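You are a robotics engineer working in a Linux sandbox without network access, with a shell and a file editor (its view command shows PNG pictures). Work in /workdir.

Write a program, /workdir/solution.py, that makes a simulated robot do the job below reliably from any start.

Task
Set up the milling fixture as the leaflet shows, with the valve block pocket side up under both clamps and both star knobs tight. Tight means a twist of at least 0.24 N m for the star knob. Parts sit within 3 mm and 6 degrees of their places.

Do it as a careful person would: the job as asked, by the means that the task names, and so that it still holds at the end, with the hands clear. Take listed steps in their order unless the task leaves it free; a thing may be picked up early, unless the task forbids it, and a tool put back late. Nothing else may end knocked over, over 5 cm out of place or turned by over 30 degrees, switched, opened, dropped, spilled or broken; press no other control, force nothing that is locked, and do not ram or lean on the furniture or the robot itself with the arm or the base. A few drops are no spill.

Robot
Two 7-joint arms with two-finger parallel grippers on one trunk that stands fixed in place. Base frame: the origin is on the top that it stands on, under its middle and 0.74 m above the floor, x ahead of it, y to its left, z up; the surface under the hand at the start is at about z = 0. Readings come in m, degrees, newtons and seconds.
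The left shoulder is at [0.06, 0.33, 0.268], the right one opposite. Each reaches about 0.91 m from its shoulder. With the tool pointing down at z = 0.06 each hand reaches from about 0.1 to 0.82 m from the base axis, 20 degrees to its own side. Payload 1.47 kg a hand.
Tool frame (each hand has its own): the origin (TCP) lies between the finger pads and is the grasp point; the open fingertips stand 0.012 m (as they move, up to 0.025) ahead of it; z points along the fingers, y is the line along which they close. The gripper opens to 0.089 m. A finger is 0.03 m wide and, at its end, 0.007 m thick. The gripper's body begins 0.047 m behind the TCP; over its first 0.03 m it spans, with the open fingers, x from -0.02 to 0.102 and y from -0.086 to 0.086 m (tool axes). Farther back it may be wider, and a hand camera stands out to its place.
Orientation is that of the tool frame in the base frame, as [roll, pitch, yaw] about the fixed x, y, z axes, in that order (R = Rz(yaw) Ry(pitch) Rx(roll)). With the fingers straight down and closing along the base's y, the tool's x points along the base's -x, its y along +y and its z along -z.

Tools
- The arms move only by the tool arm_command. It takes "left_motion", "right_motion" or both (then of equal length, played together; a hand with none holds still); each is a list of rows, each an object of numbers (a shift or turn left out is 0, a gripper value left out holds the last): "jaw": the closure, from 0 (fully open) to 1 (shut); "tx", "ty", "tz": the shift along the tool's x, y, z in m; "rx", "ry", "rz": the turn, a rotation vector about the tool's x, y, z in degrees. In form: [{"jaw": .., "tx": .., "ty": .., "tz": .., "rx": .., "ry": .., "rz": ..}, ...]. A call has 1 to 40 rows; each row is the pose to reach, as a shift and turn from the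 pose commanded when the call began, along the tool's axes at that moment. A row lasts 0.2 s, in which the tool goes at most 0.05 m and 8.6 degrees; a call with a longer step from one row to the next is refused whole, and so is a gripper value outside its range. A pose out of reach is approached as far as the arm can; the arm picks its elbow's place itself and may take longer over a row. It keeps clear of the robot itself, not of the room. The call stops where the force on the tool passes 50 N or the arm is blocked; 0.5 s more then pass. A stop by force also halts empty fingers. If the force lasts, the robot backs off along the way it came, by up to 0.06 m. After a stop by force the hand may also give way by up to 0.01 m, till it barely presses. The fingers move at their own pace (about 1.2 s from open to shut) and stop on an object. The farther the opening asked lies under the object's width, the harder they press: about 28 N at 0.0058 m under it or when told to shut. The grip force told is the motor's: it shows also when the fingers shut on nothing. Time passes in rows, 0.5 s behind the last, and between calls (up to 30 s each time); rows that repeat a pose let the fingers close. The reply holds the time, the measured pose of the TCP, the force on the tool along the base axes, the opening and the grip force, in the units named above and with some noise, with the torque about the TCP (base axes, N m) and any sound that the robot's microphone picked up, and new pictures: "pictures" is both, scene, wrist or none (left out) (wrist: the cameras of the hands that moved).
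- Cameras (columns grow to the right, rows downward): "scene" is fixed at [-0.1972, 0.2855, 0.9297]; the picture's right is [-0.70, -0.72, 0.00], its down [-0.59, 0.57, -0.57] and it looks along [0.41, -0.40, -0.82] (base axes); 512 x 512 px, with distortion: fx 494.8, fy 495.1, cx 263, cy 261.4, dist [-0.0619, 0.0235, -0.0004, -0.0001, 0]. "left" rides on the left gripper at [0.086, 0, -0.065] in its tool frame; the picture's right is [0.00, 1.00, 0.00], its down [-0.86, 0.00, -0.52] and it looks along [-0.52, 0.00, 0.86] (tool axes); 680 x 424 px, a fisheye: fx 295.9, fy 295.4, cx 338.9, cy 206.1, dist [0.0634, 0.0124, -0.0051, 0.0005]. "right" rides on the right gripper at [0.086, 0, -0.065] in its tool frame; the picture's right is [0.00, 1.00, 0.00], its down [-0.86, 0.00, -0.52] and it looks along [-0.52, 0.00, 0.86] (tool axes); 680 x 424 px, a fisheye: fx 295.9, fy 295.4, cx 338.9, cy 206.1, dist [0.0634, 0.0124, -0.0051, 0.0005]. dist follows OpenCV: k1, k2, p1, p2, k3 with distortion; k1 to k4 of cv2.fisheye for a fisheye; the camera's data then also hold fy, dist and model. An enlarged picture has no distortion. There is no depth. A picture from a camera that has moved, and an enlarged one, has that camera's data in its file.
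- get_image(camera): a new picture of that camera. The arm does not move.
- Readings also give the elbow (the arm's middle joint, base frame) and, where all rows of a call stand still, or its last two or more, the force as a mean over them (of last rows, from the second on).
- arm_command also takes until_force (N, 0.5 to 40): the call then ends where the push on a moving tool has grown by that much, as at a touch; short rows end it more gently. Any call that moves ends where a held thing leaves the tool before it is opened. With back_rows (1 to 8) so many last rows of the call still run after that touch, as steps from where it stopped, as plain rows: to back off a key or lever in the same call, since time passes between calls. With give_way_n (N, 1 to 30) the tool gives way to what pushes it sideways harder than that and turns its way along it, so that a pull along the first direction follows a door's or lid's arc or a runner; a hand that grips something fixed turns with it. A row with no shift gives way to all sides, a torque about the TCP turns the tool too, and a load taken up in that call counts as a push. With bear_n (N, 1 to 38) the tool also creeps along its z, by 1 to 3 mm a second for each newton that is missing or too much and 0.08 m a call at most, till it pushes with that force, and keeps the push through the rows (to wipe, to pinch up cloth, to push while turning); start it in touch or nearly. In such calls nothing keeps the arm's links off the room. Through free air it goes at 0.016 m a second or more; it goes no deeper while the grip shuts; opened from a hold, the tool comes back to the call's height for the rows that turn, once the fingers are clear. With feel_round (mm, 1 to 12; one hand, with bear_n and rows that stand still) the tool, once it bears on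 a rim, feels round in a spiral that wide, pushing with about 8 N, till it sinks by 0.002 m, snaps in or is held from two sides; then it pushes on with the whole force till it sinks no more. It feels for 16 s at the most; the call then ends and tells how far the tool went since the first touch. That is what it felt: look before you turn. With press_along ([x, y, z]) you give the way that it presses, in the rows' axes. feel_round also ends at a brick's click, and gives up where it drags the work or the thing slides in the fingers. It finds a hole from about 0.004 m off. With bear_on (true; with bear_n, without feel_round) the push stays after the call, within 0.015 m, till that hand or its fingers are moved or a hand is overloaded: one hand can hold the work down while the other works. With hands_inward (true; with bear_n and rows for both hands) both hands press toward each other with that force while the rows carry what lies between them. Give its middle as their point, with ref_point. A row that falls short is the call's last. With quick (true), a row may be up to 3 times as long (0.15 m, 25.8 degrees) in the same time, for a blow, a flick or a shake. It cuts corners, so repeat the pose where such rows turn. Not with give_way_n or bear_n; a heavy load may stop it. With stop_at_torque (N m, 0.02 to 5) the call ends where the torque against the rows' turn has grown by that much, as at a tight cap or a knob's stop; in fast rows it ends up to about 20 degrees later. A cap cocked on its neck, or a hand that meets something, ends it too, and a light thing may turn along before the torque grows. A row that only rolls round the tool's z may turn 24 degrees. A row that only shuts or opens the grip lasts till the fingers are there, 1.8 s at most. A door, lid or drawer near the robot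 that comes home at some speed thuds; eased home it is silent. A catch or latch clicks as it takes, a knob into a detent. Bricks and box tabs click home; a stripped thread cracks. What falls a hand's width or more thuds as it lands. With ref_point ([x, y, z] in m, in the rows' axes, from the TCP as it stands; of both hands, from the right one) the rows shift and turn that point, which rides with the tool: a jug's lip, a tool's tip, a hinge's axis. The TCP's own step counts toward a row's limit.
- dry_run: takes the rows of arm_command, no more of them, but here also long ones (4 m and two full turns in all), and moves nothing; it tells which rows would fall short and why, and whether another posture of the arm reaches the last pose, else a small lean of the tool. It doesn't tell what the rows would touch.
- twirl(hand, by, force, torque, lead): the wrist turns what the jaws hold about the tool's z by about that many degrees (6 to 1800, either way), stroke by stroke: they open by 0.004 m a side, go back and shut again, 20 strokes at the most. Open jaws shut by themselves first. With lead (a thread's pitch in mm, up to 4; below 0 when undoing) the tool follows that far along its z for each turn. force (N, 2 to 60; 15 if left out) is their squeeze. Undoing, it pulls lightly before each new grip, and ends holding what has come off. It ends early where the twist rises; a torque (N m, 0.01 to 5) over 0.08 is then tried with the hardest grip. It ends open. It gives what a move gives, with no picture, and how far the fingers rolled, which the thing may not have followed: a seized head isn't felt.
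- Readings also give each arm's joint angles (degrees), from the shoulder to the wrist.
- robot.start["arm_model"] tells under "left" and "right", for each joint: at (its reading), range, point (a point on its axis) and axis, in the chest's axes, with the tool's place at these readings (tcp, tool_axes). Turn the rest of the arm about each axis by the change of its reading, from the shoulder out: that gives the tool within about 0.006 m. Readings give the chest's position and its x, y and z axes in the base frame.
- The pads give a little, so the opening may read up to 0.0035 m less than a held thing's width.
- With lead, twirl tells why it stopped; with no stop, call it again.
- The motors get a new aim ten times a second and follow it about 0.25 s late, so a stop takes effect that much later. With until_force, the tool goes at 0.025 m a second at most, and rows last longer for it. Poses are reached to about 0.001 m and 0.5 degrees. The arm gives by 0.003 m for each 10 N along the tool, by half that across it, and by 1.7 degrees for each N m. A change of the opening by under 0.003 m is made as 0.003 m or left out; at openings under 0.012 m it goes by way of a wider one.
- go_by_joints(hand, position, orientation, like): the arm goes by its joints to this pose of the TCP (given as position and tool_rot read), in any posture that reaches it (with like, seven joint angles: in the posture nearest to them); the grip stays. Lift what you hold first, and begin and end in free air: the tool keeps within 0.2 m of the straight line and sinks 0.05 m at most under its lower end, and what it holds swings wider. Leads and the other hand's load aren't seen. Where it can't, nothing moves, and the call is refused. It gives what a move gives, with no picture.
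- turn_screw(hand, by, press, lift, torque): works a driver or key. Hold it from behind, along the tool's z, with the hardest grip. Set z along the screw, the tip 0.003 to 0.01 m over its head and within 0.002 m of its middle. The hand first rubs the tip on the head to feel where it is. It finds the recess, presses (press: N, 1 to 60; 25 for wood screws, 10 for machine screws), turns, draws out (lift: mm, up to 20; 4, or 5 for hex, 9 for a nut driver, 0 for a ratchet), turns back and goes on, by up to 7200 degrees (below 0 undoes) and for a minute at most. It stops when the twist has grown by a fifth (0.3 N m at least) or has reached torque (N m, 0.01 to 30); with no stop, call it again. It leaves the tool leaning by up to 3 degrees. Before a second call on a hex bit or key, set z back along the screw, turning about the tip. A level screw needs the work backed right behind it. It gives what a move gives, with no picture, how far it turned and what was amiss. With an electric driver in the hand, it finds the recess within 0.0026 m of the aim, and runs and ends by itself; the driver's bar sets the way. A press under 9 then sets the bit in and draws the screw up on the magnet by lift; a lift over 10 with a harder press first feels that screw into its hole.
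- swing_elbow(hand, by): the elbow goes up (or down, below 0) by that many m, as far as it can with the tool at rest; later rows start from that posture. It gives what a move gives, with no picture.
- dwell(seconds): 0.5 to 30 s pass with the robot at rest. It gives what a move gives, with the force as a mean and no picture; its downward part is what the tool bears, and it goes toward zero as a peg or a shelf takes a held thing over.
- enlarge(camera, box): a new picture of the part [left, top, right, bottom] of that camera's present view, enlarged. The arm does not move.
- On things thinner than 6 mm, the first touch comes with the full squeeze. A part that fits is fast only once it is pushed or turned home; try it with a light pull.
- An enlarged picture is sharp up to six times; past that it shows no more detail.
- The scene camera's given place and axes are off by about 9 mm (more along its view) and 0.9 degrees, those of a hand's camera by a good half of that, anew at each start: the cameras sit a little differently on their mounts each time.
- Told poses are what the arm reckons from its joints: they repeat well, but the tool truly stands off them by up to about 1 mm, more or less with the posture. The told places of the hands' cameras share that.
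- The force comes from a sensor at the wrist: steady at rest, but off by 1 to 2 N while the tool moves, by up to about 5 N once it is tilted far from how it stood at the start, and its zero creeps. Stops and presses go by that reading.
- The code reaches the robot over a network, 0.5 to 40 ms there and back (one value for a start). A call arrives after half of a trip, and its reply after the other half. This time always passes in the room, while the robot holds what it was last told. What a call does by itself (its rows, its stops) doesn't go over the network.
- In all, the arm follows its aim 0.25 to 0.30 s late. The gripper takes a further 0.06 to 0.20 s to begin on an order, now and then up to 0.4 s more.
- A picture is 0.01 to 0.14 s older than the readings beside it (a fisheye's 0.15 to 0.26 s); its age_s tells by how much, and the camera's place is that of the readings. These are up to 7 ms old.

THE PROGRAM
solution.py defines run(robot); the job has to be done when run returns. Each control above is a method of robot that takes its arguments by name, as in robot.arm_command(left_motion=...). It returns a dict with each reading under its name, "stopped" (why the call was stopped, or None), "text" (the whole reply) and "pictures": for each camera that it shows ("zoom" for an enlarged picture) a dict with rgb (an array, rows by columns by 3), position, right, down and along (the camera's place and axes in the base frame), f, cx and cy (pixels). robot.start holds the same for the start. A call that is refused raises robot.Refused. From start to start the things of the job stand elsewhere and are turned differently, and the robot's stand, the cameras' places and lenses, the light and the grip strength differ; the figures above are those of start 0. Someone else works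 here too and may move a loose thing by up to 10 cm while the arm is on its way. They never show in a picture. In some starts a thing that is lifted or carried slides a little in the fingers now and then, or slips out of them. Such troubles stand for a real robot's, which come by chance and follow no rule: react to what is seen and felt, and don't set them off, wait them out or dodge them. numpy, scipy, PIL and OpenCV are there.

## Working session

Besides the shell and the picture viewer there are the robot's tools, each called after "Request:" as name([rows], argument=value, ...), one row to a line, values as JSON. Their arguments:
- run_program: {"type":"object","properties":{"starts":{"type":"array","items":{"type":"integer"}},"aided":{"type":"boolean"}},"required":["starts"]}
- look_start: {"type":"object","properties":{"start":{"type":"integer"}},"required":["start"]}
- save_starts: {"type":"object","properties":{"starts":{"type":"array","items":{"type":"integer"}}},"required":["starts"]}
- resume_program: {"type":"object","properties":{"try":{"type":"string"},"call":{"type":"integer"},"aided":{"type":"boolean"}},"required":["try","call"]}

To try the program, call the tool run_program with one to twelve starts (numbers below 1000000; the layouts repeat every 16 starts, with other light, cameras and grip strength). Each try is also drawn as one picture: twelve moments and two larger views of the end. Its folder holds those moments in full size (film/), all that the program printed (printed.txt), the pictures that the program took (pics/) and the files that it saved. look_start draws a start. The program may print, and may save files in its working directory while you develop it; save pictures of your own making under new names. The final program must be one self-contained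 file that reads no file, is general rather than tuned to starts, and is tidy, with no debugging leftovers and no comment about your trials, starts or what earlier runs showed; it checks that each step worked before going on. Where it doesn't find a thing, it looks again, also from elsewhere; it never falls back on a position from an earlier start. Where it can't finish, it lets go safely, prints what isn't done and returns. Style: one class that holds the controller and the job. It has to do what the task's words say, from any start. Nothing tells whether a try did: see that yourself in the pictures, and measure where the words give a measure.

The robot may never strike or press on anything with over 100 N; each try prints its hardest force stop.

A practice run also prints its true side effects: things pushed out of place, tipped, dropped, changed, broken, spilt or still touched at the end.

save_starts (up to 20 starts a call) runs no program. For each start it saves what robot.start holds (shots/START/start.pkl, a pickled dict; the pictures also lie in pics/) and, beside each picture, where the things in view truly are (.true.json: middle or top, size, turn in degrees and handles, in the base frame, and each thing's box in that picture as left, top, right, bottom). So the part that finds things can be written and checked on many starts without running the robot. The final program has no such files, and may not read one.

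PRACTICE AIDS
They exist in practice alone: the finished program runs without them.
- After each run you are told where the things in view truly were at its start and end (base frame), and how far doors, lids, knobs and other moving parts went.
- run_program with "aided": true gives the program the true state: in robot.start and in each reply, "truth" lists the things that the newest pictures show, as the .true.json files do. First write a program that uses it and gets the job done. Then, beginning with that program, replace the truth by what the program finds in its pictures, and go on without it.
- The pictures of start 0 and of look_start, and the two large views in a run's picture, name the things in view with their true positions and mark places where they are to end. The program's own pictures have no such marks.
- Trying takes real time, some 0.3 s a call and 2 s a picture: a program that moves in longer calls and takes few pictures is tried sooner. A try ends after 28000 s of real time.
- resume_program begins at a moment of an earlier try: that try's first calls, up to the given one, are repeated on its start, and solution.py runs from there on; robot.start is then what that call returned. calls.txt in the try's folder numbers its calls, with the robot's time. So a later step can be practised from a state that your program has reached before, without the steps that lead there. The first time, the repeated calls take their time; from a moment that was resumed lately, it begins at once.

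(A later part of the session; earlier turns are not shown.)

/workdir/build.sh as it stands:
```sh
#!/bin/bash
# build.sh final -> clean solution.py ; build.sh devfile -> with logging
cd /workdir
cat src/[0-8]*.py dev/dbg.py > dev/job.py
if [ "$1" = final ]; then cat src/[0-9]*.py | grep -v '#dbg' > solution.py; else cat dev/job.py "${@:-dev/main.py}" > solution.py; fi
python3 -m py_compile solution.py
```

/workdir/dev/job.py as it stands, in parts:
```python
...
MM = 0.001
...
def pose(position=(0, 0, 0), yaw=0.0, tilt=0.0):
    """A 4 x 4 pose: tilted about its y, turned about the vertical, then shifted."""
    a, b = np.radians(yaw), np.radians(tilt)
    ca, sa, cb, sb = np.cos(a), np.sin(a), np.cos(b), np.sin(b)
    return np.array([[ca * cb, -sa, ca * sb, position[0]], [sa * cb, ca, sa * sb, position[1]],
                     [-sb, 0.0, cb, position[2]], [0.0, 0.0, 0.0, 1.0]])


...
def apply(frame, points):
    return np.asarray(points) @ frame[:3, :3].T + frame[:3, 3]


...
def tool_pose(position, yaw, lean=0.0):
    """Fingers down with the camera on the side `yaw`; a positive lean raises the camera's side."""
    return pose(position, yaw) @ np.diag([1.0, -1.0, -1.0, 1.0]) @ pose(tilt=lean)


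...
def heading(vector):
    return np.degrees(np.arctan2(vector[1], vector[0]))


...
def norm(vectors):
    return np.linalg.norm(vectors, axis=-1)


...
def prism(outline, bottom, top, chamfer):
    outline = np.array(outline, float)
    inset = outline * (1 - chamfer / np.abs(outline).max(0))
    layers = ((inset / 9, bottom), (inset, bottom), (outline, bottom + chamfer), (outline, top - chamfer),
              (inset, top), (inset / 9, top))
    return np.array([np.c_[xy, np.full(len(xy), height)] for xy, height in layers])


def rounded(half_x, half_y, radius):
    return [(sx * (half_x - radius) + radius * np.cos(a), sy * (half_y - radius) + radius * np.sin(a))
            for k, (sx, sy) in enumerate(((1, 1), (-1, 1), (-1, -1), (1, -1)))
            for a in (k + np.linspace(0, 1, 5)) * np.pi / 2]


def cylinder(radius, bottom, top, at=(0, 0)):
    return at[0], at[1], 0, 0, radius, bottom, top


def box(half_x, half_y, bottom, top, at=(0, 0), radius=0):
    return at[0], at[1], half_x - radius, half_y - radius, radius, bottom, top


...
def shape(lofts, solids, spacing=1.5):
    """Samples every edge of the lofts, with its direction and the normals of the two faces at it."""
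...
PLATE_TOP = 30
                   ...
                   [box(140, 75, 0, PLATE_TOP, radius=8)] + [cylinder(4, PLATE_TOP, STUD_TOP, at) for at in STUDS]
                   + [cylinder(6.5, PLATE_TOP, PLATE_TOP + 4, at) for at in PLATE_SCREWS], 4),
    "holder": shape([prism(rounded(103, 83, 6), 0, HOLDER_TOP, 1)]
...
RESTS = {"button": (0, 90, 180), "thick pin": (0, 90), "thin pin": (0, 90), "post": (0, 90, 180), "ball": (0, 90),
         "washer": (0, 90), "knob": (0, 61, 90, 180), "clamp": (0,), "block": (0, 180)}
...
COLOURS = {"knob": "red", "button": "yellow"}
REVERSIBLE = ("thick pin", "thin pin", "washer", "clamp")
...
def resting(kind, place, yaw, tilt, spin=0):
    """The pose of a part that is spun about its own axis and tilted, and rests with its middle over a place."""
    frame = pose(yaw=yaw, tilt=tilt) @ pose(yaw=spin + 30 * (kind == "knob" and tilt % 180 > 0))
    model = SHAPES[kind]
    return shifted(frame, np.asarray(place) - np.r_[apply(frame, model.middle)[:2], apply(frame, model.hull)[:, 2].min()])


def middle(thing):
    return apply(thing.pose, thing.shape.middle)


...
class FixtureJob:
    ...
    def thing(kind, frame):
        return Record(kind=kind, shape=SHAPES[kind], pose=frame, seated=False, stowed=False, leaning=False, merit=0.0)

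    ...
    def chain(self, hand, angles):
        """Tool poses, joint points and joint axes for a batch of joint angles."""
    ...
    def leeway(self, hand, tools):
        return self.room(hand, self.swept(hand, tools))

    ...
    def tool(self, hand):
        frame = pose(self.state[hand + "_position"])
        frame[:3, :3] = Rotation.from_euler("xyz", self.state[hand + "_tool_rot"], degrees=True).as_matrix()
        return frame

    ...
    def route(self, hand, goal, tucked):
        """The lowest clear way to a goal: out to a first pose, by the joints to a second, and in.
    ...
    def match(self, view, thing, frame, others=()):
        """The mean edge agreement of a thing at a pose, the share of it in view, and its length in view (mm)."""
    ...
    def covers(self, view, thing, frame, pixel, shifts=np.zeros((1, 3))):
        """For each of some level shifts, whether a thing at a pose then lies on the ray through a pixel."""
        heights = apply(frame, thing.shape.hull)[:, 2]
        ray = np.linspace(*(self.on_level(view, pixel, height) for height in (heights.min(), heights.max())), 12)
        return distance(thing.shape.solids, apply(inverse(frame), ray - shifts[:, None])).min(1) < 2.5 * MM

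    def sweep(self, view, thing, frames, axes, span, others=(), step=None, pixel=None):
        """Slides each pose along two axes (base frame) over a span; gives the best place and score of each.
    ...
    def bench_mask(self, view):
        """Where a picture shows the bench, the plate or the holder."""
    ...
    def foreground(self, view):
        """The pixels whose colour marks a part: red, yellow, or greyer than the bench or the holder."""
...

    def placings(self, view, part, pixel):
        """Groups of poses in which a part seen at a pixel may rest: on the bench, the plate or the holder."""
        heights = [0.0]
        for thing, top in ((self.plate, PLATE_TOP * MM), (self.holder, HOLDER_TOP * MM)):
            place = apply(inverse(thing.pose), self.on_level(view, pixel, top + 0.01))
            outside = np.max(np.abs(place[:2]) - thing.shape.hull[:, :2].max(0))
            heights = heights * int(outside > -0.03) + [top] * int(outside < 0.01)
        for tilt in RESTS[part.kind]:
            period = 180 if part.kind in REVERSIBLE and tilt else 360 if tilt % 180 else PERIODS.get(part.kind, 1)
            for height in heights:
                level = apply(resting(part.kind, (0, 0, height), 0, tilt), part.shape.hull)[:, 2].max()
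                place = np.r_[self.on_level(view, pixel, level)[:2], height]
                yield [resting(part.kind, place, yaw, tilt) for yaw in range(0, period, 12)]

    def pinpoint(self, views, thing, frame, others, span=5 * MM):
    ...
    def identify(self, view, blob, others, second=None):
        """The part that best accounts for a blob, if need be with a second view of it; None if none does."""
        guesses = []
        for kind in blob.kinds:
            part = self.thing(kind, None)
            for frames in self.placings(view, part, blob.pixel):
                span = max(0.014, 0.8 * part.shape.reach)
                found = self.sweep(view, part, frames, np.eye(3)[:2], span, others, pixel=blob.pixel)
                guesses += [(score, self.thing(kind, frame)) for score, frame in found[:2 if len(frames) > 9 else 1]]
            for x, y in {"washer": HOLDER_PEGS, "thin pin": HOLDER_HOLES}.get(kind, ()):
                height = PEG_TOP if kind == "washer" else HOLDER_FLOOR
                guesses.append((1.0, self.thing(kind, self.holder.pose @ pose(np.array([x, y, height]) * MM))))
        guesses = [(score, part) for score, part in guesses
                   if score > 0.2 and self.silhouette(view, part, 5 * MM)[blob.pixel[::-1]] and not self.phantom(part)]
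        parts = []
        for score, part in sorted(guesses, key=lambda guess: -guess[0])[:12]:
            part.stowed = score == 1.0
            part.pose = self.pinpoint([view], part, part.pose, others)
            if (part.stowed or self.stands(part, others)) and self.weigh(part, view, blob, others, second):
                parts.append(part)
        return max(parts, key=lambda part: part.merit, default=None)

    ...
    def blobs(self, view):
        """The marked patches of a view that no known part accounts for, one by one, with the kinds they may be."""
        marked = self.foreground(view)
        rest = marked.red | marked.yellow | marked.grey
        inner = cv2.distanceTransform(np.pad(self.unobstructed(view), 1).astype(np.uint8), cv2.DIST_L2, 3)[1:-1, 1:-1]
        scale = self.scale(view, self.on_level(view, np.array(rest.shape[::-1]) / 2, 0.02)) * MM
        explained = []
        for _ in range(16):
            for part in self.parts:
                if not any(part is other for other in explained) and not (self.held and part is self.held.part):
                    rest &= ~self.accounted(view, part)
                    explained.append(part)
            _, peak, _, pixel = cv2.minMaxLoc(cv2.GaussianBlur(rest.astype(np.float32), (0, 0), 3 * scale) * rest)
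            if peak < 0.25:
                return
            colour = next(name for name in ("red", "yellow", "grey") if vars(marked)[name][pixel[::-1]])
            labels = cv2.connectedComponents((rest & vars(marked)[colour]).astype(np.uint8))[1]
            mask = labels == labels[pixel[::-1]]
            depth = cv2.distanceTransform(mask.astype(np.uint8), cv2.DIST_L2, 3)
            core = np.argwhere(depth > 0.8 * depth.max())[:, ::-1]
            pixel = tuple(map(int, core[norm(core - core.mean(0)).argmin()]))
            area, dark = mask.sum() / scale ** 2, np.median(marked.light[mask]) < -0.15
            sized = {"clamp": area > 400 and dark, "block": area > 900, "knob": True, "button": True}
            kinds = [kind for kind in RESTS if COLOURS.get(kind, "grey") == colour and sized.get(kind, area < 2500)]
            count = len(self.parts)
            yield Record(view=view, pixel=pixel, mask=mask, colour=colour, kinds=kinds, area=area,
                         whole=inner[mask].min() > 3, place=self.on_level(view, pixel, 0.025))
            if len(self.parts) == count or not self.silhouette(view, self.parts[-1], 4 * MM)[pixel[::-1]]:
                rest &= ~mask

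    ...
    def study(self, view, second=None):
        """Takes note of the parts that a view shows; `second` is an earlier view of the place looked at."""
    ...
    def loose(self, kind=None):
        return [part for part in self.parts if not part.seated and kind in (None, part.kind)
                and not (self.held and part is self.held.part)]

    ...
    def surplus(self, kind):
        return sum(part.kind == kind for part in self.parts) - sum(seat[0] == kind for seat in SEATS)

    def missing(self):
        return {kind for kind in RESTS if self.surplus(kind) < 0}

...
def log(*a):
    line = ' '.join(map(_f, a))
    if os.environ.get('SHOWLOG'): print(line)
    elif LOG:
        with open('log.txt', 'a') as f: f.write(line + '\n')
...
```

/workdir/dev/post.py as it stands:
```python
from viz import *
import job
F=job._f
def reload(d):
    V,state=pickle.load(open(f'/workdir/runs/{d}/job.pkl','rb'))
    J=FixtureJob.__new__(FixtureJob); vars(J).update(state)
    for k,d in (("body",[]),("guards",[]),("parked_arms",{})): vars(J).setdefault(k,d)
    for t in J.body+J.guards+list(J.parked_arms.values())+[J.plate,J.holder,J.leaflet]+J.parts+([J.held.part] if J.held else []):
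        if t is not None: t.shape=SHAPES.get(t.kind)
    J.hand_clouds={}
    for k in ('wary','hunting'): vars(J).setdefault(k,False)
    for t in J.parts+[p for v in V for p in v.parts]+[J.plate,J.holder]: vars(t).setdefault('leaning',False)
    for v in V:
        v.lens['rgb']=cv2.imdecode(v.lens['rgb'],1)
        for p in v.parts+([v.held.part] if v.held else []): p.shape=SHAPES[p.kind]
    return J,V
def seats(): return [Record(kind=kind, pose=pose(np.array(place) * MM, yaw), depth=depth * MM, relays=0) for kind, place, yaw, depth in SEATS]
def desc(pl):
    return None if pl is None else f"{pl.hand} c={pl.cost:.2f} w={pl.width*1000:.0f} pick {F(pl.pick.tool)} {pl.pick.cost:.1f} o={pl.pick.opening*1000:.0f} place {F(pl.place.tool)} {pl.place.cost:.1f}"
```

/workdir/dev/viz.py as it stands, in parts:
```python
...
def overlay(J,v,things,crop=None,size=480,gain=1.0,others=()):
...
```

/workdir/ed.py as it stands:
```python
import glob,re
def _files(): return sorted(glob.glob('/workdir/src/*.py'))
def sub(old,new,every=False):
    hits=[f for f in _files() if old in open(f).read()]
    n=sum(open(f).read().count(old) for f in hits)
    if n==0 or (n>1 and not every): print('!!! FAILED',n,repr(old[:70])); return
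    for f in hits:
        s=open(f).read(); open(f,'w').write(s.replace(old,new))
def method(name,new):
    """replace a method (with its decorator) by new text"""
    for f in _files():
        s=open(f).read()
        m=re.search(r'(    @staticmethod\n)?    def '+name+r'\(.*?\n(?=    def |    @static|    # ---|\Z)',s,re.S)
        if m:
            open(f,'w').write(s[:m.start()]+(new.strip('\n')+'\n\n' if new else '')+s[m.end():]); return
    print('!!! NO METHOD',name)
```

View /workdir/tmp/a.png

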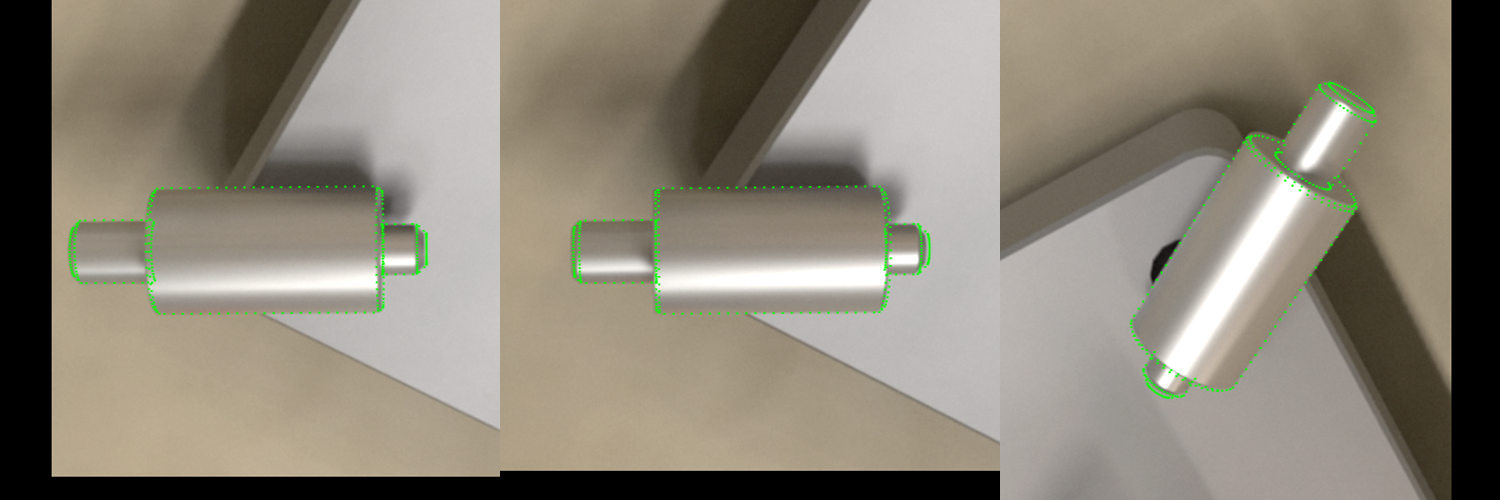

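```bash
cd /workdir/dev && cat > t41.py <<'E'
from post import *
import os
J,V=reload('032_start76')
post=min(J.loose('post'),key=lambda p:norm(middle(p)-(0.351,-0.025,0.04)))
J.hunting=True; J.phantoms=[]
for k in (79,80,98,99):
    v=V[k]; J.parts=list(v.parts); others=[J.plate,J.holder]+J.parts
    for blob in J.blobs(v):
        if norm(blob.place[:2]-(0.351,-0.025))>0.04: continue
        print(k,blob.place,blob.area,blob.pixel,'covers',J.covers(v,post,post.pose,blob.pixel))
        part=J.thing('post',None)
        for frames in J.placings(v,part,blob.pixel):
            found=J.sweep(v,part,frames,np.eye(3)[:2],0.8*part.shape.reach,others,pixel=blob.pixel)
            if abs(frames[0][2,2])<0.5: print('   ',[(round(s,2),(apply(f,part.shape.middle)*1000).round(),heading(f[:3,2]).round()) for s,f in found[:3]], norm(apply(frames[0],part.shape.middle)-middle(post)))
E
python3 t41.py; sed -n 985,1000p ../runs/032_start76/log.txt | cut -c1-220
```

```text
79 [ 0.3654 -0.0058  0.025 ] 176.67918434533726 (66, 477) covers [ True]
    [(np.float64(0.35), array([358.,  -1.,  10.]), np.float64(-144.0)), (np.float64(0.32), array([347., -10.,  10.]), np.float64(-156.0)), (np.float64(0.22), array([347.,  -8.,  10.]), np.float64(-168.0))] 0.04177831978966268
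79 [ 0.3217 -0.0296  0.025 ] 31.816154977781586 (340, 483) covers [ True]
    [(np.float64(0.26), array([306., -27.,  10.]), np.float64(96.0)), (np.float64(0.24), array([309., -27.,  10.]), np.float64(108.0)), (np.float64(0.21), array([320., -27.,  10.]), np.float64(72.0))] 0.043101062803198205
    [(np.float64(0.22), array([306., -30.,  40.]), np.float64(24.0)), (np.float64(0.21), array([343., -50.,  40.]), np.float64(180.0)), (np.float64(0.19), array([350., -23.,  40.]), np.float64(-156.0))] 0.025687445751886404
79 [ 0.3618 -0.0166  0.025 ] 19.999628700035494 (110, 440) covers [ True]
    [(np.float64(0.31), array([341., -14.,  10.]), np.float64(24.0)), (np.float64(0.29), array([349., -12.,  10.]), np.float64(-144.0)), (np.float64(0.29), array([352.,  -3.,  10.]), np.float64(36.0))] 0.03528819083842777
    [(np.float64(0.28), array([352., -28.,  40.]), np.float64(-144.0)), (np.float64(0.19), array([350., -24.,  40.]), np.float64(-156.0)), (np.float64(0.17), array([347., -33.,  40.]), np.float64(36.0))] 0.014700390482514853
80 [ 0.365  -0.0067  0.025 ] 139.9675140920441 (289, 480) covers [ True]
    [(np.float64(0.37), array([344., -15.,  10.]), np.float64(-144.0)), (np.float64(0.31), array([344., -13.,  10.]), np.float64(-156.0)), (np.float64(0.24), array([344., -13.,  10.]), np.float64(-132.0))] 0.04064971317872719
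80 [ 0.32   -0.0305  0.025 ] 74.4988381457654 (567, 489) covers [ True]
    [(np.float64(0.16), array([325., -29.,  10.]), np.float64(84.0)), (np.float64(0.15), array([314., -29.,  10.]), np.float64(108.0)), (np.float64(0.15), array([321., -54.,  10.]), np.float64(96.0))] 0.044858690849084025
    [(np.float64(0.25), array([351., -27.,  40.]), np.float64(-144.0)), (np.float64(0.24), array([353., -31.,  40.]), np.float64(-156.0)), (np.float64(0.23), array([349., -40.,  40.]), np.float64(168.0))] 0.02325349400461692
98 [ 0.3666 -0.0225  0.025 ] 61.407572655915686 (386, 464) covers [ True]
    [(np.float64(0.37), array([342., -39.,  10.]), np.float64(-156.0)), (np.float64(0.31), array([344., -41.,  10.]), np.float64(-144.0)), (np.float64(0.27), array([360., -50.,  10.]), np.float64(84.0))] 0.0345648790708529
99 [ 0.3677 -0.022   0.025 ] 190.2205529053227 (555, 239) covers [ True]
    [(np.float64(0.31), array([348., -36.,  10.]), np.float64(-156.0)), (np.float64(0.29), array([348., -29.,  10.]), np.float64(180.0)), (np.float64(0.29), array([376., -47.,  10.]), np.float64(108.0))] 0.0355913470164222
99 [ 0.3229 -0.0487  0.025 ] 53.29851240825467 (394, 480) covers [ True]
    [] 0.04852572805086696
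    [(np.float64(0.27), array([343., -56.,  40.]), np.float64(108.0)), (np.float64(0.27), array([352., -27.,  40.]), np.float64(-144.0)), (np.float64(0.25), array([353., -42.,  40.]), np.float64(180.0))] 0.023874937900124352
    NOT THERE left <[  78.7 -100.7  410.8] yaw -92.5 lean -8.9> <[ 103.4 -105.9  183.7] yaw 165.0 lean 31.0> (70.6, 1.5, 17.2, 83.6, -0.2, 103.9, -4.9) 
    NOT THERE left <[  78.7 -100.7  410.8] yaw -92.5 lean -8.9> <[ 103.4 -105.9  183.7] yaw 165.0 lean 31.0> (70.6, 1.5, 17.2, 83.6, -0.2, 103.9, -4.9) 
inspect [ 0.0146 -0.0648  0.025 ]
    NOT THERE left <[  78.7 -100.7  410.8] yaw -92.5 lean -8.9> <[ 72.9 -97.4 183.7] yaw 150.0 lean 31.0> (70.6, 1.5, 17.2, 83.6, -0.2, 103.9, -4.9) 
    NOT THERE left <[  78.7 -100.7  410.8] yaw -92.5 lean -8.9> <[ 72.9 -97.4 183.7] yaw 150.0 lean 31.0> (70.6, 1.5, 17.2, 83.6, -0.2, 103.9, -4.9) 
    NOT THERE left <[  78.7 -100.7  410.8] yaw -92.5 lean -8.9> <[ 72.9 -97.4 183.7] yaw 150.0 lean 31.0> (70.6, 1.5, 17.2, 83.6, -0.2, 103.9, -4.9) 
      [view 167 ] 386 MB
inspect [ 0.0622 -0.0321  0.025 ]
      [view 168 ] 386 MB
  blob [0.0524 0.0393 0.025 ] 1324 True False None
1442 post <[ 296.  -307.7   10. ] yaw 9.0 z [ 0.998 -0.056  0.   ]> None
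  NUDGE? {hand=left tool=<[ 277.1 -306.5   36.9] yaw -3.2 lean 0.0> way=[ 0.1138 -0.0064 -0.    ] goal=None}
    feel_to [-0.3568 -0.3626  0.2874] None (-0.1, -0.2, 0.1)
    feel_to [ 0.1222  0.8235 -0.8126] None (-0.5, 0, -0.4)
tile [ 0.4    -0.3314  0.    ] 1 {'post'}
      [view 169 ] 386 MB
```

```bash
cd /workdir && for d in runs/0[23]*; do [ -f $d/job.pkl ] && echo -n "$(basename $d):$(grep -c SLIPPED $d/log.txt) "; done; echo; du -sh runs; df -h /workdir | tail -1; ls dev
```

```text
022_start1:0 022_start12:1 022_start4:1 022_start7:0 023_start1:1 023_start12:1 023_start4:0 023_start7:0 024_start12:0 024_start2:0 024_start3:0 024_start7:0 024_start8:0 025_start10:0 025_start11:1 025_start13:0 025_start14:0 025_start15:0 025_start6:0 026_start10:6 026_start2:2 026_start3:3 026_start5:2 027_start18:1 027_start19:0 027_start26:2 028_start0:1 028_start13:7 028_start15:6 028_start4:2 028_start6:6 028_start9:8 029_start32:2 029_start33:2 029_start34:0 029_start35:2 029_start36:1 029_start37:0 029_start38:0 029_start39:0 029_start40:0 029_start41:0 029_start42:0 029_start43:0 030_start12:2 030_start13:1 030_start14:5 030_start15:4 030_start4:4 030_start9:4 032_start44:0 032_start45:0 032_start46:2 032_start47:0 032_start48:3 032_start49:0 032_start50:0 032_start51:1 032_start60:0 032_start61:0 032_start62:0 032_start76:4 
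9.7G	runs
/dev/vda        252G   12G   70G  14% /
dbg.py
drop.py
e1.py
e10.py
e11.py
e2.py
e3.py
e4.py
e5.py
e6.py
e7.py
e8.py
e9.py
geo.py
job.py
lib.py
main.py
mont.py
post.py
seed.py
seed2.py
t1.py
t10.py
t11.py
t12.py
t13.py
t14.py
t15.py
t16.py
t17.py
t18.py
t19.py
t2.py
t20.py
t21.py
t22.py
t23.py
t24.py
t25.py
t26.py
t27.py
t28.py
t29.py
t3.py
t30.py
t31.py
t32.py
t33.py
t34.py
t35.py
t36.py
t37.py
t38.py
t39.py
t4.py
t40.py
t41.py
t5.py
t6.py
t7.py
t8.py
t9.py
truth.py
viz.py
```

```bash
cd /workdir/dev && cat > hunt.py <<'E'
from post import *
import re,glob
def cases(run):
    L=open(f'/workdir/runs/{run}/log.txt').read().split('\n')
    for i,l in enumerate(L):
        if 'SLIPPED' not in l: continue
        kind=[m.group(1) for m in (re.match(r'[\d.]+ ([a-z ]+) <',x) for x in L[:i]) if m][-1]
        steps=[];aim=None;mode=None;truth=None;last=None
        for j in range(i+1,len(L)):
            x=L[j]
            if x.startswith('tile'): mode='tile'; aim=None
            elif x.startswith('inspect'): mode='inspect'; aim=np.array([float(t) for t in re.findall(r'-?[\d.]+',x)])
            elif '[view' in x:
                last=int(x.split()[1])
                if mode: steps.append((last,aim))
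                mode=None
            elif x.startswith('  grip'):
                truth=last; break
        if steps and truth: yield kind,steps,truth
def go(run):
    J,V=reload(run); J.hunting=True
    for kind,steps,t in cases(run):
        if t+1>=len(V) or not V[t+1].held or V[t+1].held.part.kind!=kind: continue
        true=V[t+1].held.part
        J.parts=[Record(**vars(p)) for p in V[steps[0][0]].parts]; J.doubts=[]; J.phantoms=[]; J.held=None
        res='MISS'; t0=time.process_time(); before=list(J.parts)
        for n,(k,aim) in enumerate(steps[:14]):
            J.holder.pose=V[k].holder
            d=aim is not None and J.doubts and min(J.doubts,key=lambda d:norm(d.place-aim))
            J.study(V[k],Record(**vars(d)) if d and norm(d.place-aim)<0.04 else None)
            new=[p for p in J.parts if not any(p is o for o in before)]
            if any(p.kind==kind for p in new) and kind not in J.missing():
                p=[p for p in new if p.kind==kind][0]
                e=norm(middle(p)-middle(true))*1000; a=np.degrees(np.arccos(min(1,abs(p.pose[:3,2]@true.pose[:3,2]) if kind in REVERSIBLE else p.pose[:3,2]@true.pose[:3,2])))
                res=f"{'ok ' if e<4 and a<10 else 'BAD'} step {n}/{len(steps)-1} err {e:.1f} {a:.0f} score {p.match.score:.2f} merit {p.merit:.2f} lean {p.leaning}"; break
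        print(run,kind,(middle(true)*1000).round(),true.pose[2,2].round(2),res,[p.kind for p in new if p.kind!=kind] or '',f'{time.process_time()-t0:.0f}s',flush=True)
        for v in V: v.cache={}
if __name__=='__main__':
    for run in sys.argv[1:]: go(run)
E
export OMP_NUM_THREADS=1 OPENBLAS_NUM_THREADS=1
(python3 hunt.py 026_start10 026_start2 026_start3 026_start5 028_start0 028_start13 028_start15 028_start4 029_start32 029_start33 029_start35 029_start36 > ../tmp/h0a.txt 2>&1 &
python3 hunt.py 028_start6 028_start9 030_start12 030_start14 030_start15 030_start4 030_start9 032_start46 032_start48 032_start51 032_start76 027_start18 027_start26 > ../tmp/h0b.txt 2>&1; wait); cat ../tmp/h0a.txt ../tmp/h0b.txt
```

```text
026_start10 thick pin [292. 266.  53.] 1.0 ok  step 1/1 err 0.1 0 score 0.84 merit 1.52 lean False  3s
026_start10 thin pin [245. 194.  34.] -0.0 ok  step 1/1 err 1.4 0 score 0.77 merit 1.49 lean False  4s
026_start10 block [337. 256.  42.] 1.0 ok  step 1/34 err 0.3 0 score 0.96 merit 1.77 lean True  36s
026_start10 post [297. 368.  58.] 1.0 ok  step 1/1 err 0.7 0 score 0.84 merit 1.71 lean False  3s
026_start10 post [481. -78.  10.] 0.0 MISS  14s
026_start10 clamp [397. 597.   6.] 1.0 BAD step 1/67 err 201.4 32 score 0.83 merit 1.60 lean True  21s
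026_start2 block [281. 277.  12.] -1.0 MISS  0s
026_start2 clamp [462. 335.   6.] 1.0 BAD step 1/67 err 224.7 90 score 0.84 merit 1.64 lean True  18s
026_start3 button [92. -7. 13.] 1.0 BAD step 3/3 err 150.4 90 score 0.70 merit 1.41 lean False  5s
026_start3 thin pin [265. 232.  53.] 1.0 ok  step 1/1 err 0.4 0 score 0.73 merit 1.38 lean False  6s
026_start5 button [280.  89.  43.] 1.0 MISS  0s
028_start0 block [ 367. -135.   12.] -1.0 ok  step 2/2 err 1.8 0 score 0.96 merit 1.88 lean False  3s
028_start13 button [ 395. -223.    8.] 0.0 ok  step 1/1 err 0.9 0 score 0.73 merit 1.46 lean False  4s
028_start13 thick pin [418.   1.   6.] -0.0 MISS  8s
028_start13 block [ 318. -136.   49.] 0.97 ok  step 1/1 err 0.6 1 score 0.77 merit 1.48 lean True  34s
028_start13 post [ 270. -368.   30.] -0.0 ok  step 1/1 err 0.3 0 score 0.61 merit 1.23 lean False  8s
028_start13 clamp [303.  45.   6.] 1.0 ok  step 1/1 err 0.4 0 score 0.92 merit 1.83 lean False  4s
028_start13 washer [ 349. -132.   33.] 1.0 ok  step 4/4 err 0.5 0 score 0.75 merit 1.59 lean False  4s
028_start15 clamp [236.  52.  44.] -0.0 ok  step 1/1 err 0.5 0 score 0.86 merit 1.66 lean True  20s
028_start15 clamp [181. -32.   6.] 1.0 ok  step 1/1 err 1.1 0 score 0.90 merit 1.76 lean False  3s
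028_start15 washer [ 322. -250.   23.] 1.0 ok  step 2/2 err 0.4 0 score 0.94 merit 1.88 lean False  3s
028_start15 knob [464. 242.  15.] 0.48 ok  step 3/3 err 0.5 0 score 0.77 merit 1.57 lean False  2s
028_start15 knob [412.  80.  14.] 1.0 ok  step 1/1 err 0.5 0 score 0.92 merit 1.82 lean False  2s
028_start15 ball [389. -74.   9.] -0.0 ok  step 4/4 err 0.6 0 score 0.74 merit 1.51 lean False  4s
028_start4 clamp [242. -87.  24.] 0.88 ok  step 2/2 err 2.1 1 score 0.82 merit 1.60 lean True  39s
029_start32 button [ 189. -120.   38.] -0.0 ok  step 1/1 err 0.9 0 score 0.72 merit 1.45 lean False  5s
029_start32 ball [  72. -216.    9.] 0.0 ok  step 2/2 err 2.4 0 score 0.67 merit 1.37 lean False  7s
029_start33 washer [ 360. -232.    3.] 1.0 ok  step 1/1 err 0.3 0 score 0.92 merit 1.84 lean False  3s
029_start35 button [169.   6.   8.] -0.0 ok  step 1/1 err 0.8 0 score 0.79 merit 1.47 lean False  4s
029_start35 thin pin [265. 240.  53.] 1.0 ok  step 1/1 err 0.2 0 score 0.63 merit 1.30 lean False  5s
029_start36 clamp [227. -29.   6.] 1.0 ok  step 1/1 err 0.2 0 score 0.89 merit 1.81 lean False  3s
028_start6 clamp [444. -57.   6.] 1.0 ok  step 3/3 err 0.6 0 score 0.91 merit 1.81 lean False  3s
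028_start6 clamp [ 318. -150.   36.] 1.0 ok  step 1/1 err 1.7 1 score 0.90 merit 1.74 lean True  21s
028_start6 washer [323.  84.  33.] 1.0 ok  step 3/3 err 0.7 0 score 0.93 merit 1.84 lean False  3s
028_start6 knob [439. -69.  16.] 0.48 ok  step 4/4 err 2.3 0 score 0.85 merit 1.52 lean False  3s
028_start6 ball [ 392. -133.    9.] -0.0 ok  step 1/1 err 1.4 1 score 0.56 merit 1.21 lean False  6s
028_start9 block [310. 157.  28.] -0.97 ok  step 3/3 err 1.2 0 score 0.94 merit 1.84 lean True  20s
028_start9 clamp [418.  72.   6.] 1.0 BAD step 1/3 err 164.5 0 score 0.92 merit 1.85 lean False  3s
028_start9 washer [297.   1.  77.] 0.81 MISS  16s
028_start9 washer [ 308. -209.    3.] 1.0 ok  step 1/1 err 0.2 0 score 0.94 merit 1.88 lean False  3s
028_start9 knob [472. 102.  16.] 0.48 ok  step 8/8 err 1.9 0 score 0.84 merit 1.55 lean False  6s
028_start9 knob [463. -31.  16.] 0.48 ok  step 1/1 err 1.6 0 score 0.78 merit 1.60 lean False  1s
028_start9 ball [466. -20.   9.] -0.0 ok  step 5/5 err 0.4 0 score 0.74 merit 1.44 lean False  7s
030_start12 thick pin [ 142. -479.    6.] -0.0 ok  step 1/1 err 0.1 0 score 0.55 merit 1.22 lean False  3s
030_start12 block [ 76. 146.  12.] 1.0 ok  step 1/1 err 0.7 0 score 0.94 merit 1.93 lean False  2s
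030_start14 clamp [324. 322.  22.] 0.9 ok  step 1/1 err 1.1 2 score 0.83 merit 1.56 lean True  21s
030_start14 clamp [299.  -2.  28.] 0.8 ok  step 1/1 err 0.8 1 score 0.89 merit 1.60 lean True  20s
030_start14 washer [294.  46.  82.] 1.0 ok  step 1/1 err 1.1 2 score 0.87 merit 1.72 lean True  7s
030_start15 clamp [236. 120.   6.] 1.0 ok  step 2/2 err 0.4 0 score 0.84 merit 1.73 lean False  4s
030_start15 clamp [480. -91.   6.] 1.0 BAD step 4/14 err 243.3 73 score 0.55 merit 1.12 lean True  25s
030_start15 washer [289.  20.  82.] 1.0 ok  step 5/5 err 1.6 1 score 0.84 merit 1.68 lean True  9s
030_start4 clamp [228. -35.   6.] 1.0 ok  step 2/2 err 0.2 0 score 0.92 merit 1.79 lean False  4s
030_start9 clamp [345.  62.  36.] 1.0 ok  step 1/1 err 0.3 1 score 0.93 merit 1.79 lean True  20s
030_start9 clamp [ 326. -152.   36.] 1.0 ok  step 1/1 err 0.6 1 score 0.90 merit 1.77 lean True  21s
030_start9 washer [288.  11.  82.] 1.0 ok  step 1/1 err 1.1 1 score 0.89 merit 1.73 lean True  6s
030_start9 washer [ 274. -151.   83.] 1.0 ok  step 1/1 err 0.9 1 score 0.88 merit 1.73 lean True  7s
032_start46 button [222.   0.  13.] -1.0 ok  step 1/1 err 0.6 0 score 0.73 merit 1.54 lean False  1s
032_start48 post [ 396. -243.   10.] -0.0 ok  step 1/1 err 1.4 3 score 0.54 merit 1.16 lean False  6s
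032_start51 clamp [ 81. 711.  14.] 0.01 ok  step 1/1 err 1.3 1 score 0.89 merit 1.65 lean True  12s
032_start76 post [ 385. -211.   10.] 0.0 ok  step 1/3 err 2.7 0 score 0.61 merit 1.19 lean False  7s
027_start18 post [183.   5.  28.] 1.0 ok  step 1/1 err 0.2 0 score 0.85 merit 1.68 lean False  3s
027_start26 button [411. 188.  13.] -1.0 ok  step 1/1 err 0.2 0 score 0.82 merit 1.64 lean False  1s
027_start26 washer [271. -29.  32.] 1.0 BAD step 1/66 err 122.0 90 score 0.59 merit 1.22 lean False  6s
```

```bash
cd /workdir && cat > tmp/e.py <<'E'
from ed import *
sub('''            heights = heights * int(outside > -0.03) + [top] * int(outside < 0.01)
''','''            heights = heights * int(outside > -0.03) + [top] * int(outside < 0.8 * part.shape.reach)
''')
sub('''                yield [resting(part.kind, place, yaw, tilt) for yaw in range(0, period, 12)]
''','''                yield [resting(part.kind, place, yaw, tilt) for yaw in range(0, period, turn)]
''')
sub('''    def placings(self, view, part, pixel):
''','''    def placings(self, view, part, pixel, turn):
''')
sub('''            part = self.thing(kind, None)
            for frames in self.placings(view, part, blob.pixel):
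                span = max(0.014, 0.8 * part.shape.reach)
                found = self.sweep(view, part, frames, np.eye(3)[:2], span, others, pixel=blob.pixel)
                guesses += [(score, self.thing(kind, frame)) for score, frame in found[:2 if len(frames) > 9 else 1]]
''','''            part, lost = self.thing(kind, None), self.hunting and kind in self.missing()
            span = max(0.014, (0.95 if lost else 0.8) * part.shape.reach)
            for frames in self.placings(view, part, blob.pixel, 6 if lost else 12):
                found = self.sweep(view, part, frames, np.eye(3)[:2], span, others, span / 22 if lost else None, blob.pixel)
                guesses += [(score + 0.15 * lost, self.thing(kind, frame)) for score, frame in found[:2 if len(frames) > 9 else 1]]
''')
sub('''            kinds = [kind for kind in RESTS if COLOURS.get(kind, "grey") == colour and sized.get(kind, area < 2500)]
''','''            kinds = [kind for kind in RESTS if COLOURS.get(kind, "grey") == colour and sized.get(kind, area < 2500)
                     and (self.surplus(kind) < 0 or self.loose(kind))]
''')
E
PYTHONPATH=. python3 tmp/e.py && ./build.sh && cd dev && cat > t42.py <<'E'
from post import *
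import os
J,V=reload('032_start76')
post=min(J.loose('post'),key=lambda p:norm(middle(p)-(0.351,-0.025,0.04)))
J.hunting=True; J.phantoms=[]
for k,k2 in ((79,78),(80,78),(98,80),(99,79),(105,103),(109,108),(141,139),(146,145)):
    v=V[k]; J.parts=list(V[78].parts); others=[J.plate,J.holder]+J.parts
    for blob in J.blobs(v):
        if norm(blob.place[:2]-(0.351,-0.025))>0.04: continue
        t=time.process_time()
        p=J.identify(v,blob,others,V[k2])
        print(k,blob.place,round(blob.area),p and (p.kind,round(norm(middle(p)-middle(post))*1000,1),round(p.match.score,2),round(p.merit,2)),round(time.process_time()-t,1))
E
python3 t42.py
```

```text
79 [ 0.3654 -0.0058  0.025 ] 177 ('washer', np.float64(40.4), np.float64(0.27), np.float64(0.57)) 3.0
79 [ 0.3217 -0.0296  0.025 ] 32 ('washer', np.float64(15.8), np.float64(0.27), np.float64(0.77)) 2.2
79 [ 0.3618 -0.0166  0.025 ] 20 ('washer', np.float64(40.1), np.float64(0.27), np.float64(0.58)) 2.6
80 [ 0.365  -0.0067  0.025 ] 140 ('washer', np.float64(37.7), np.float64(0.29), np.float64(0.59)) 2.8
80 [ 0.32   -0.0305  0.025 ] 74 ('post', np.float64(28.6), np.float64(0.21), np.float64(0.52)) 2.3
98 [ 0.3666 -0.0225  0.025 ] 61 ('washer', np.float64(33.3), np.float64(0.34), np.float64(0.64)) 2.8
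99 [ 0.3677 -0.022   0.025 ] 190 ('washer', np.float64(30.8), np.float64(0.3), np.float64(0.41)) 2.8
99 [ 0.3229 -0.0487  0.025 ] 53 ('post', np.float64(21.1), np.float64(0.26), np.float64(0.58)) 2.2
105 [ 0.3655 -0.0294  0.025 ] 331 ('washer', np.float64(4.1), np.float64(0.29), np.float64(0.6)) 2.7
109 [ 0.3663 -0.0185  0.025 ] 102 ('post', np.float64(27.1), np.float64(0.22), np.float64(0.6)) 2.5
109 [ 0.3201 -0.0471  0.025 ] 41 ('washer', np.float64(11.2), np.float64(0.5), np.float64(0.84)) 1.7
146 [ 0.3663 -0.0185  0.025 ] 100 ('post', np.float64(27.2), np.float64(0.23), np.float64(0.62)) 2.2
146 [ 0.3195 -0.0467  0.025 ] 45 ('washer', np.float64(14.6), np.float64(0.46), np.float64(0.93)) 1.7
```

```bash
cd /workdir; cat > tmp/e.py <<'E'
from ed import *
sub('''cylinder(6.5, PLATE_TOP, PLATE_TOP + 4, at)''','''cylinder(6.5, PLATE_TOP, PLATE_TOP + 1, at)''')
E
PYTHONPATH=. python3 tmp/e.py && ./build.sh && cd dev && python3 t42.py
```

```text
79 [ 0.3654 -0.0058  0.025 ] 177 ('post', np.float64(1.2), np.float64(0.67), np.float64(1.27)) 3.2
79 [ 0.3217 -0.0296  0.025 ] 32 ('post', np.float64(1.2), np.float64(0.67), np.float64(1.27)) 2.4
79 [ 0.3618 -0.0166  0.025 ] 20 ('post', np.float64(1.2), np.float64(0.67), np.float64(1.27)) 3.0
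80 [ 0.365  -0.0067  0.025 ] 140 ('post', np.float64(1.1), np.float64(0.69), np.float64(1.28)) 2.9
80 [ 0.32   -0.0305  0.025 ] 74 ('post', np.float64(1.1), np.float64(0.69), np.float64(1.28)) 2.4
98 [ 0.3666 -0.0225  0.025 ] 61 ('post', np.float64(1.0), np.float64(0.68), np.float64(1.42)) 2.8
99 [ 0.3677 -0.022   0.025 ] 190 ('post', np.float64(1.0), np.float64(0.66), np.float64(1.39)) 3.1
99 [ 0.3229 -0.0487  0.025 ] 53 ('post', np.float64(1.0), np.float64(0.66), np.float64(1.39)) 2.3
105 [ 0.3655 -0.0294  0.025 ] 331 ('post', np.float64(1.1), np.float64(0.64), np.float64(1.15)) 2.9
109 [ 0.3663 -0.0185  0.025 ] 102 ('post', np.float64(0.9), np.float64(0.73), np.float64(1.39)) 3.0
109 [ 0.3201 -0.0471  0.025 ] 41 ('post', np.float64(0.9), np.float64(0.73), np.float64(1.39)) 2.3
146 [ 0.3663 -0.0185  0.025 ] 100 ('post', np.float64(0.9), np.float64(0.72), np.float64(1.37)) 3.1
146 [ 0.3195 -0.0467  0.025 ] 45 ('post', np.float64(0.9), np.float64(0.72), np.float64(1.37)) 2.3
```

```bash
cd /workdir/dev && cat > t43.py <<'E'
from post import *
J,V=reload('032_start76')
def setstate(hand,tool,joints,gap):
    J.state=dict(J.state); J.state[hand+'_position']=tool[:3,3]; J.state[hand+'_tool_rot']=Rotation.from_matrix(tool[:3,:3]).as_euler('xyz',degrees=True); J.state[hand+'_joint angles']=list(joints); J.state[hand+'_finger_gap']=gap
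v=V[166]; print(v.hand,F(v.tool),v.joints)
J.parts=v.parts
goal=tool_pose(np.array([302.4,-161.5,194])*MM,-120,0)
setstate(v.hand,v.tool,v.joints[v.hand],v.gap)
for tucked in (False,True):
    r=J.route('left',goal,tucked); print(r and (F(r.first),F(r.way[-1]),r.wide,r.joints[0].round(),r.joints[-1].round()))
setstate('left',tool_pose(np.array([78.7,-100.7,410.8])*MM,-92.5,-8.9),(70.6,1.5,17.2,83.6,-0.2,103.9,-4.9),v.gap)
print(J.leeway('left',[J.tool('left')]))
for tucked in (False,True):
    r=J.route('left',goal,tucked); print(r and (F(r.first),F(r.way[-1]),r.wide,r.joints[0].round(),r.joints[-1].round(),[F(w) for w in r.way[:3]]))
print(J.chain('left',np.array([(70.6,1.5,17.2,83.6,-0.2,103.9,-4.9)]))[1])
ims=[overlay(J,V[k],[],None,400,1.2) for k in (154,155,156,157,164,165,166,168)]
ims=[cv2.resize(i,(400,400)) for i in ims]
for im,k in zip(ims,(154,155,156,157,164,165,166,168)):
    m=cv2.resize(J.bench_mask(V[k]).astype(np.uint8),(400,400)); c=cv2.findContours(m,cv2.RETR_LIST,cv2.CHAIN_APPROX_NONE)[0]; cv2.drawContours(im,c,-1,(0,255,0),1)
    g=cv2.resize(J.foreground(V[k]).grey.astype(np.uint8),(400,400)); c=cv2.findContours(g,cv2.RETR_LIST,cv2.CHAIN_APPROX_NONE)[0]; cv2.drawContours(im,c,-1,(255,0,0),1)
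cv2.imwrite('/workdir/tmp/a.png',np.vstack([np.hstack(ims[:4]),np.hstack(ims[4:])])[...,::-1])
E
python3 t43.py
```

```text
left <[ 61.9 -92.8 186.1] yaw -89.8 lean -9.8> {'left': array([ 73.5,   1.3,  16.2, 121. ,   0. ,  67.5,  -0.2]), 'right': array([-116.2,  -19.1,   -3.1,  117.8,   -1. ,   81.5,   44.7])}
('<[ 61.9 -90.  416.1] yaw -89.8 lean -9.8>', '<[ 302.4 -161.5  416.1] yaw -120.0 lean 0.0>', np.False_, array([ 73.,   0.,  16.,  84.,  -0., 106.,  -0.]), array([ 64.,  20.,   0.,  60.,   0., 100., -56.]))
None
[0.0136]
('<[  78.7 -100.7  410.8] yaw -92.5 lean -8.9>', '<[ 302.4 -161.5  314. ] yaw -120.0 lean 0.0>', np.False_, array([ 71.,   2.,  17.,  84.,  -0., 104.,  -5.]), array([ 64.,  14.,   0.,  85.,   0.,  81., -56.]), ['<[  78.7 -100.7  410.8] yaw -92.6 lean -8.9>', '<[  92.7 -109.1  404.5] yaw -94.6 lean -8.1>', '<[ 107.  -116.9  398.1] yaw -96.5 lean -7.3>'])
None
[[[ 0.0599  0.33    0.2679]
  [ 0.0599  0.33    0.2679]
  [ 0.0624  0.3227  0.5609]
  [ 0.0645  0.2703  0.5596]
  [ 0.0781 -0.064   0.6664]
  [ 0.0781 -0.064   0.6664]
  [ 0.08   -0.1239  0.5587]]]
```

View /workdir/tmp/a.png

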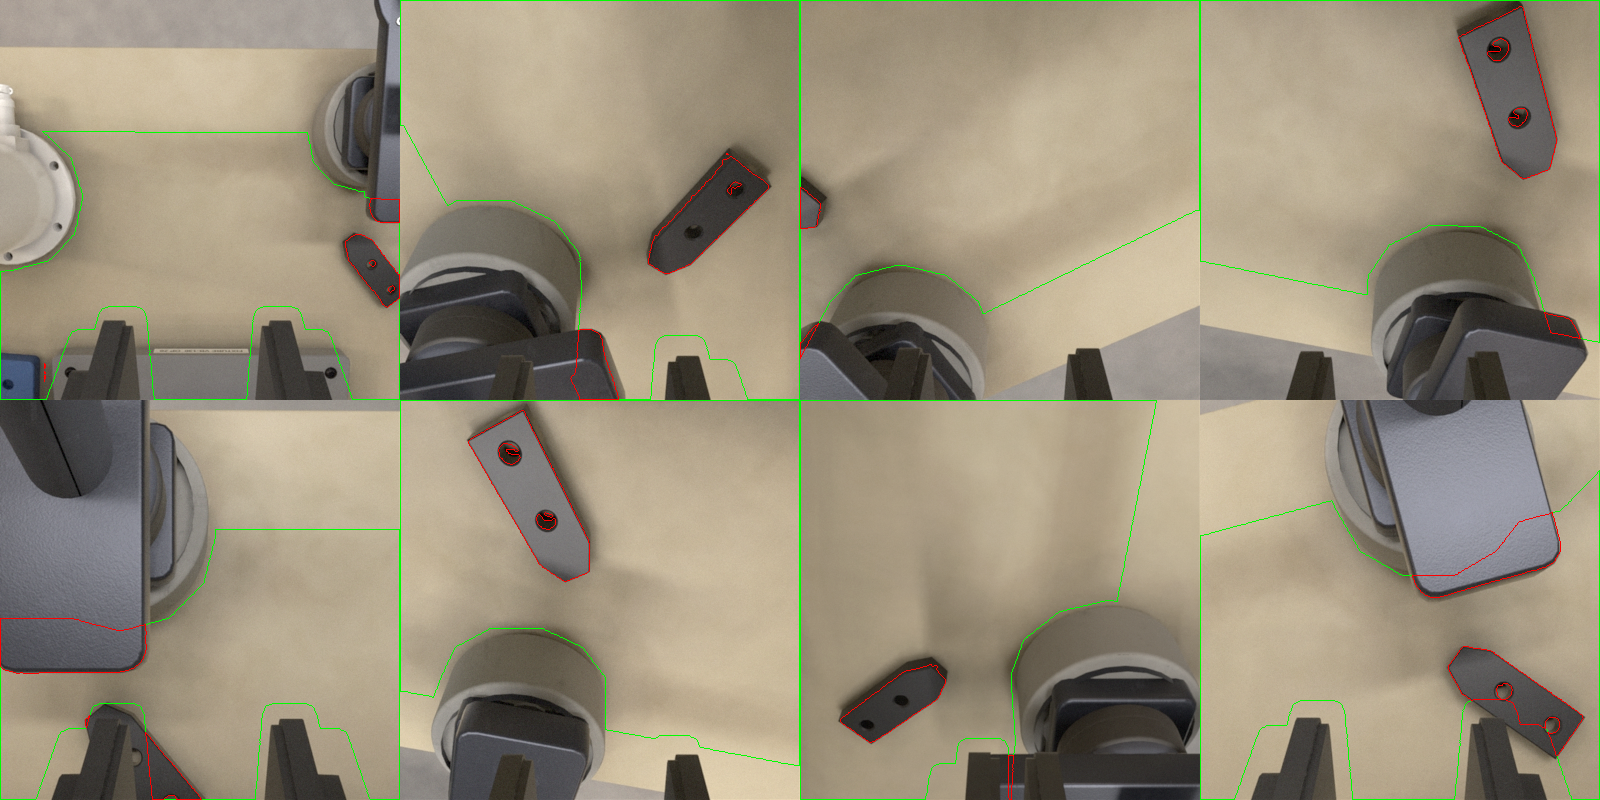

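```bash
cd /workdir/dev && cat > t44.py <<'E'
from post import *
ims=[]
m=shape([prism(rounded(92,33,8),128,146,0.5)+(-20,0,0)],[box(92,33,128,146,at=(-20,0))],3)
for run,ks in (('032_start76',(154,155,164,168)),('032_start46',(54,60,71,72))):
    J,V=reload(run)
    t=J.thing('mast',np.eye(4)); t.shape=m
    for k in ks:
        ims.append(cv2.resize(overlay(J,V[k],[t],None,400,1.2),(400,400)))
cv2.imwrite('/workdir/tmp/a.png',np.vstack([np.hstack(ims[:4]),np.hstack(ims[4:])])[...,::-1])
E
python3 t44.py
```

```text
(no output)
```

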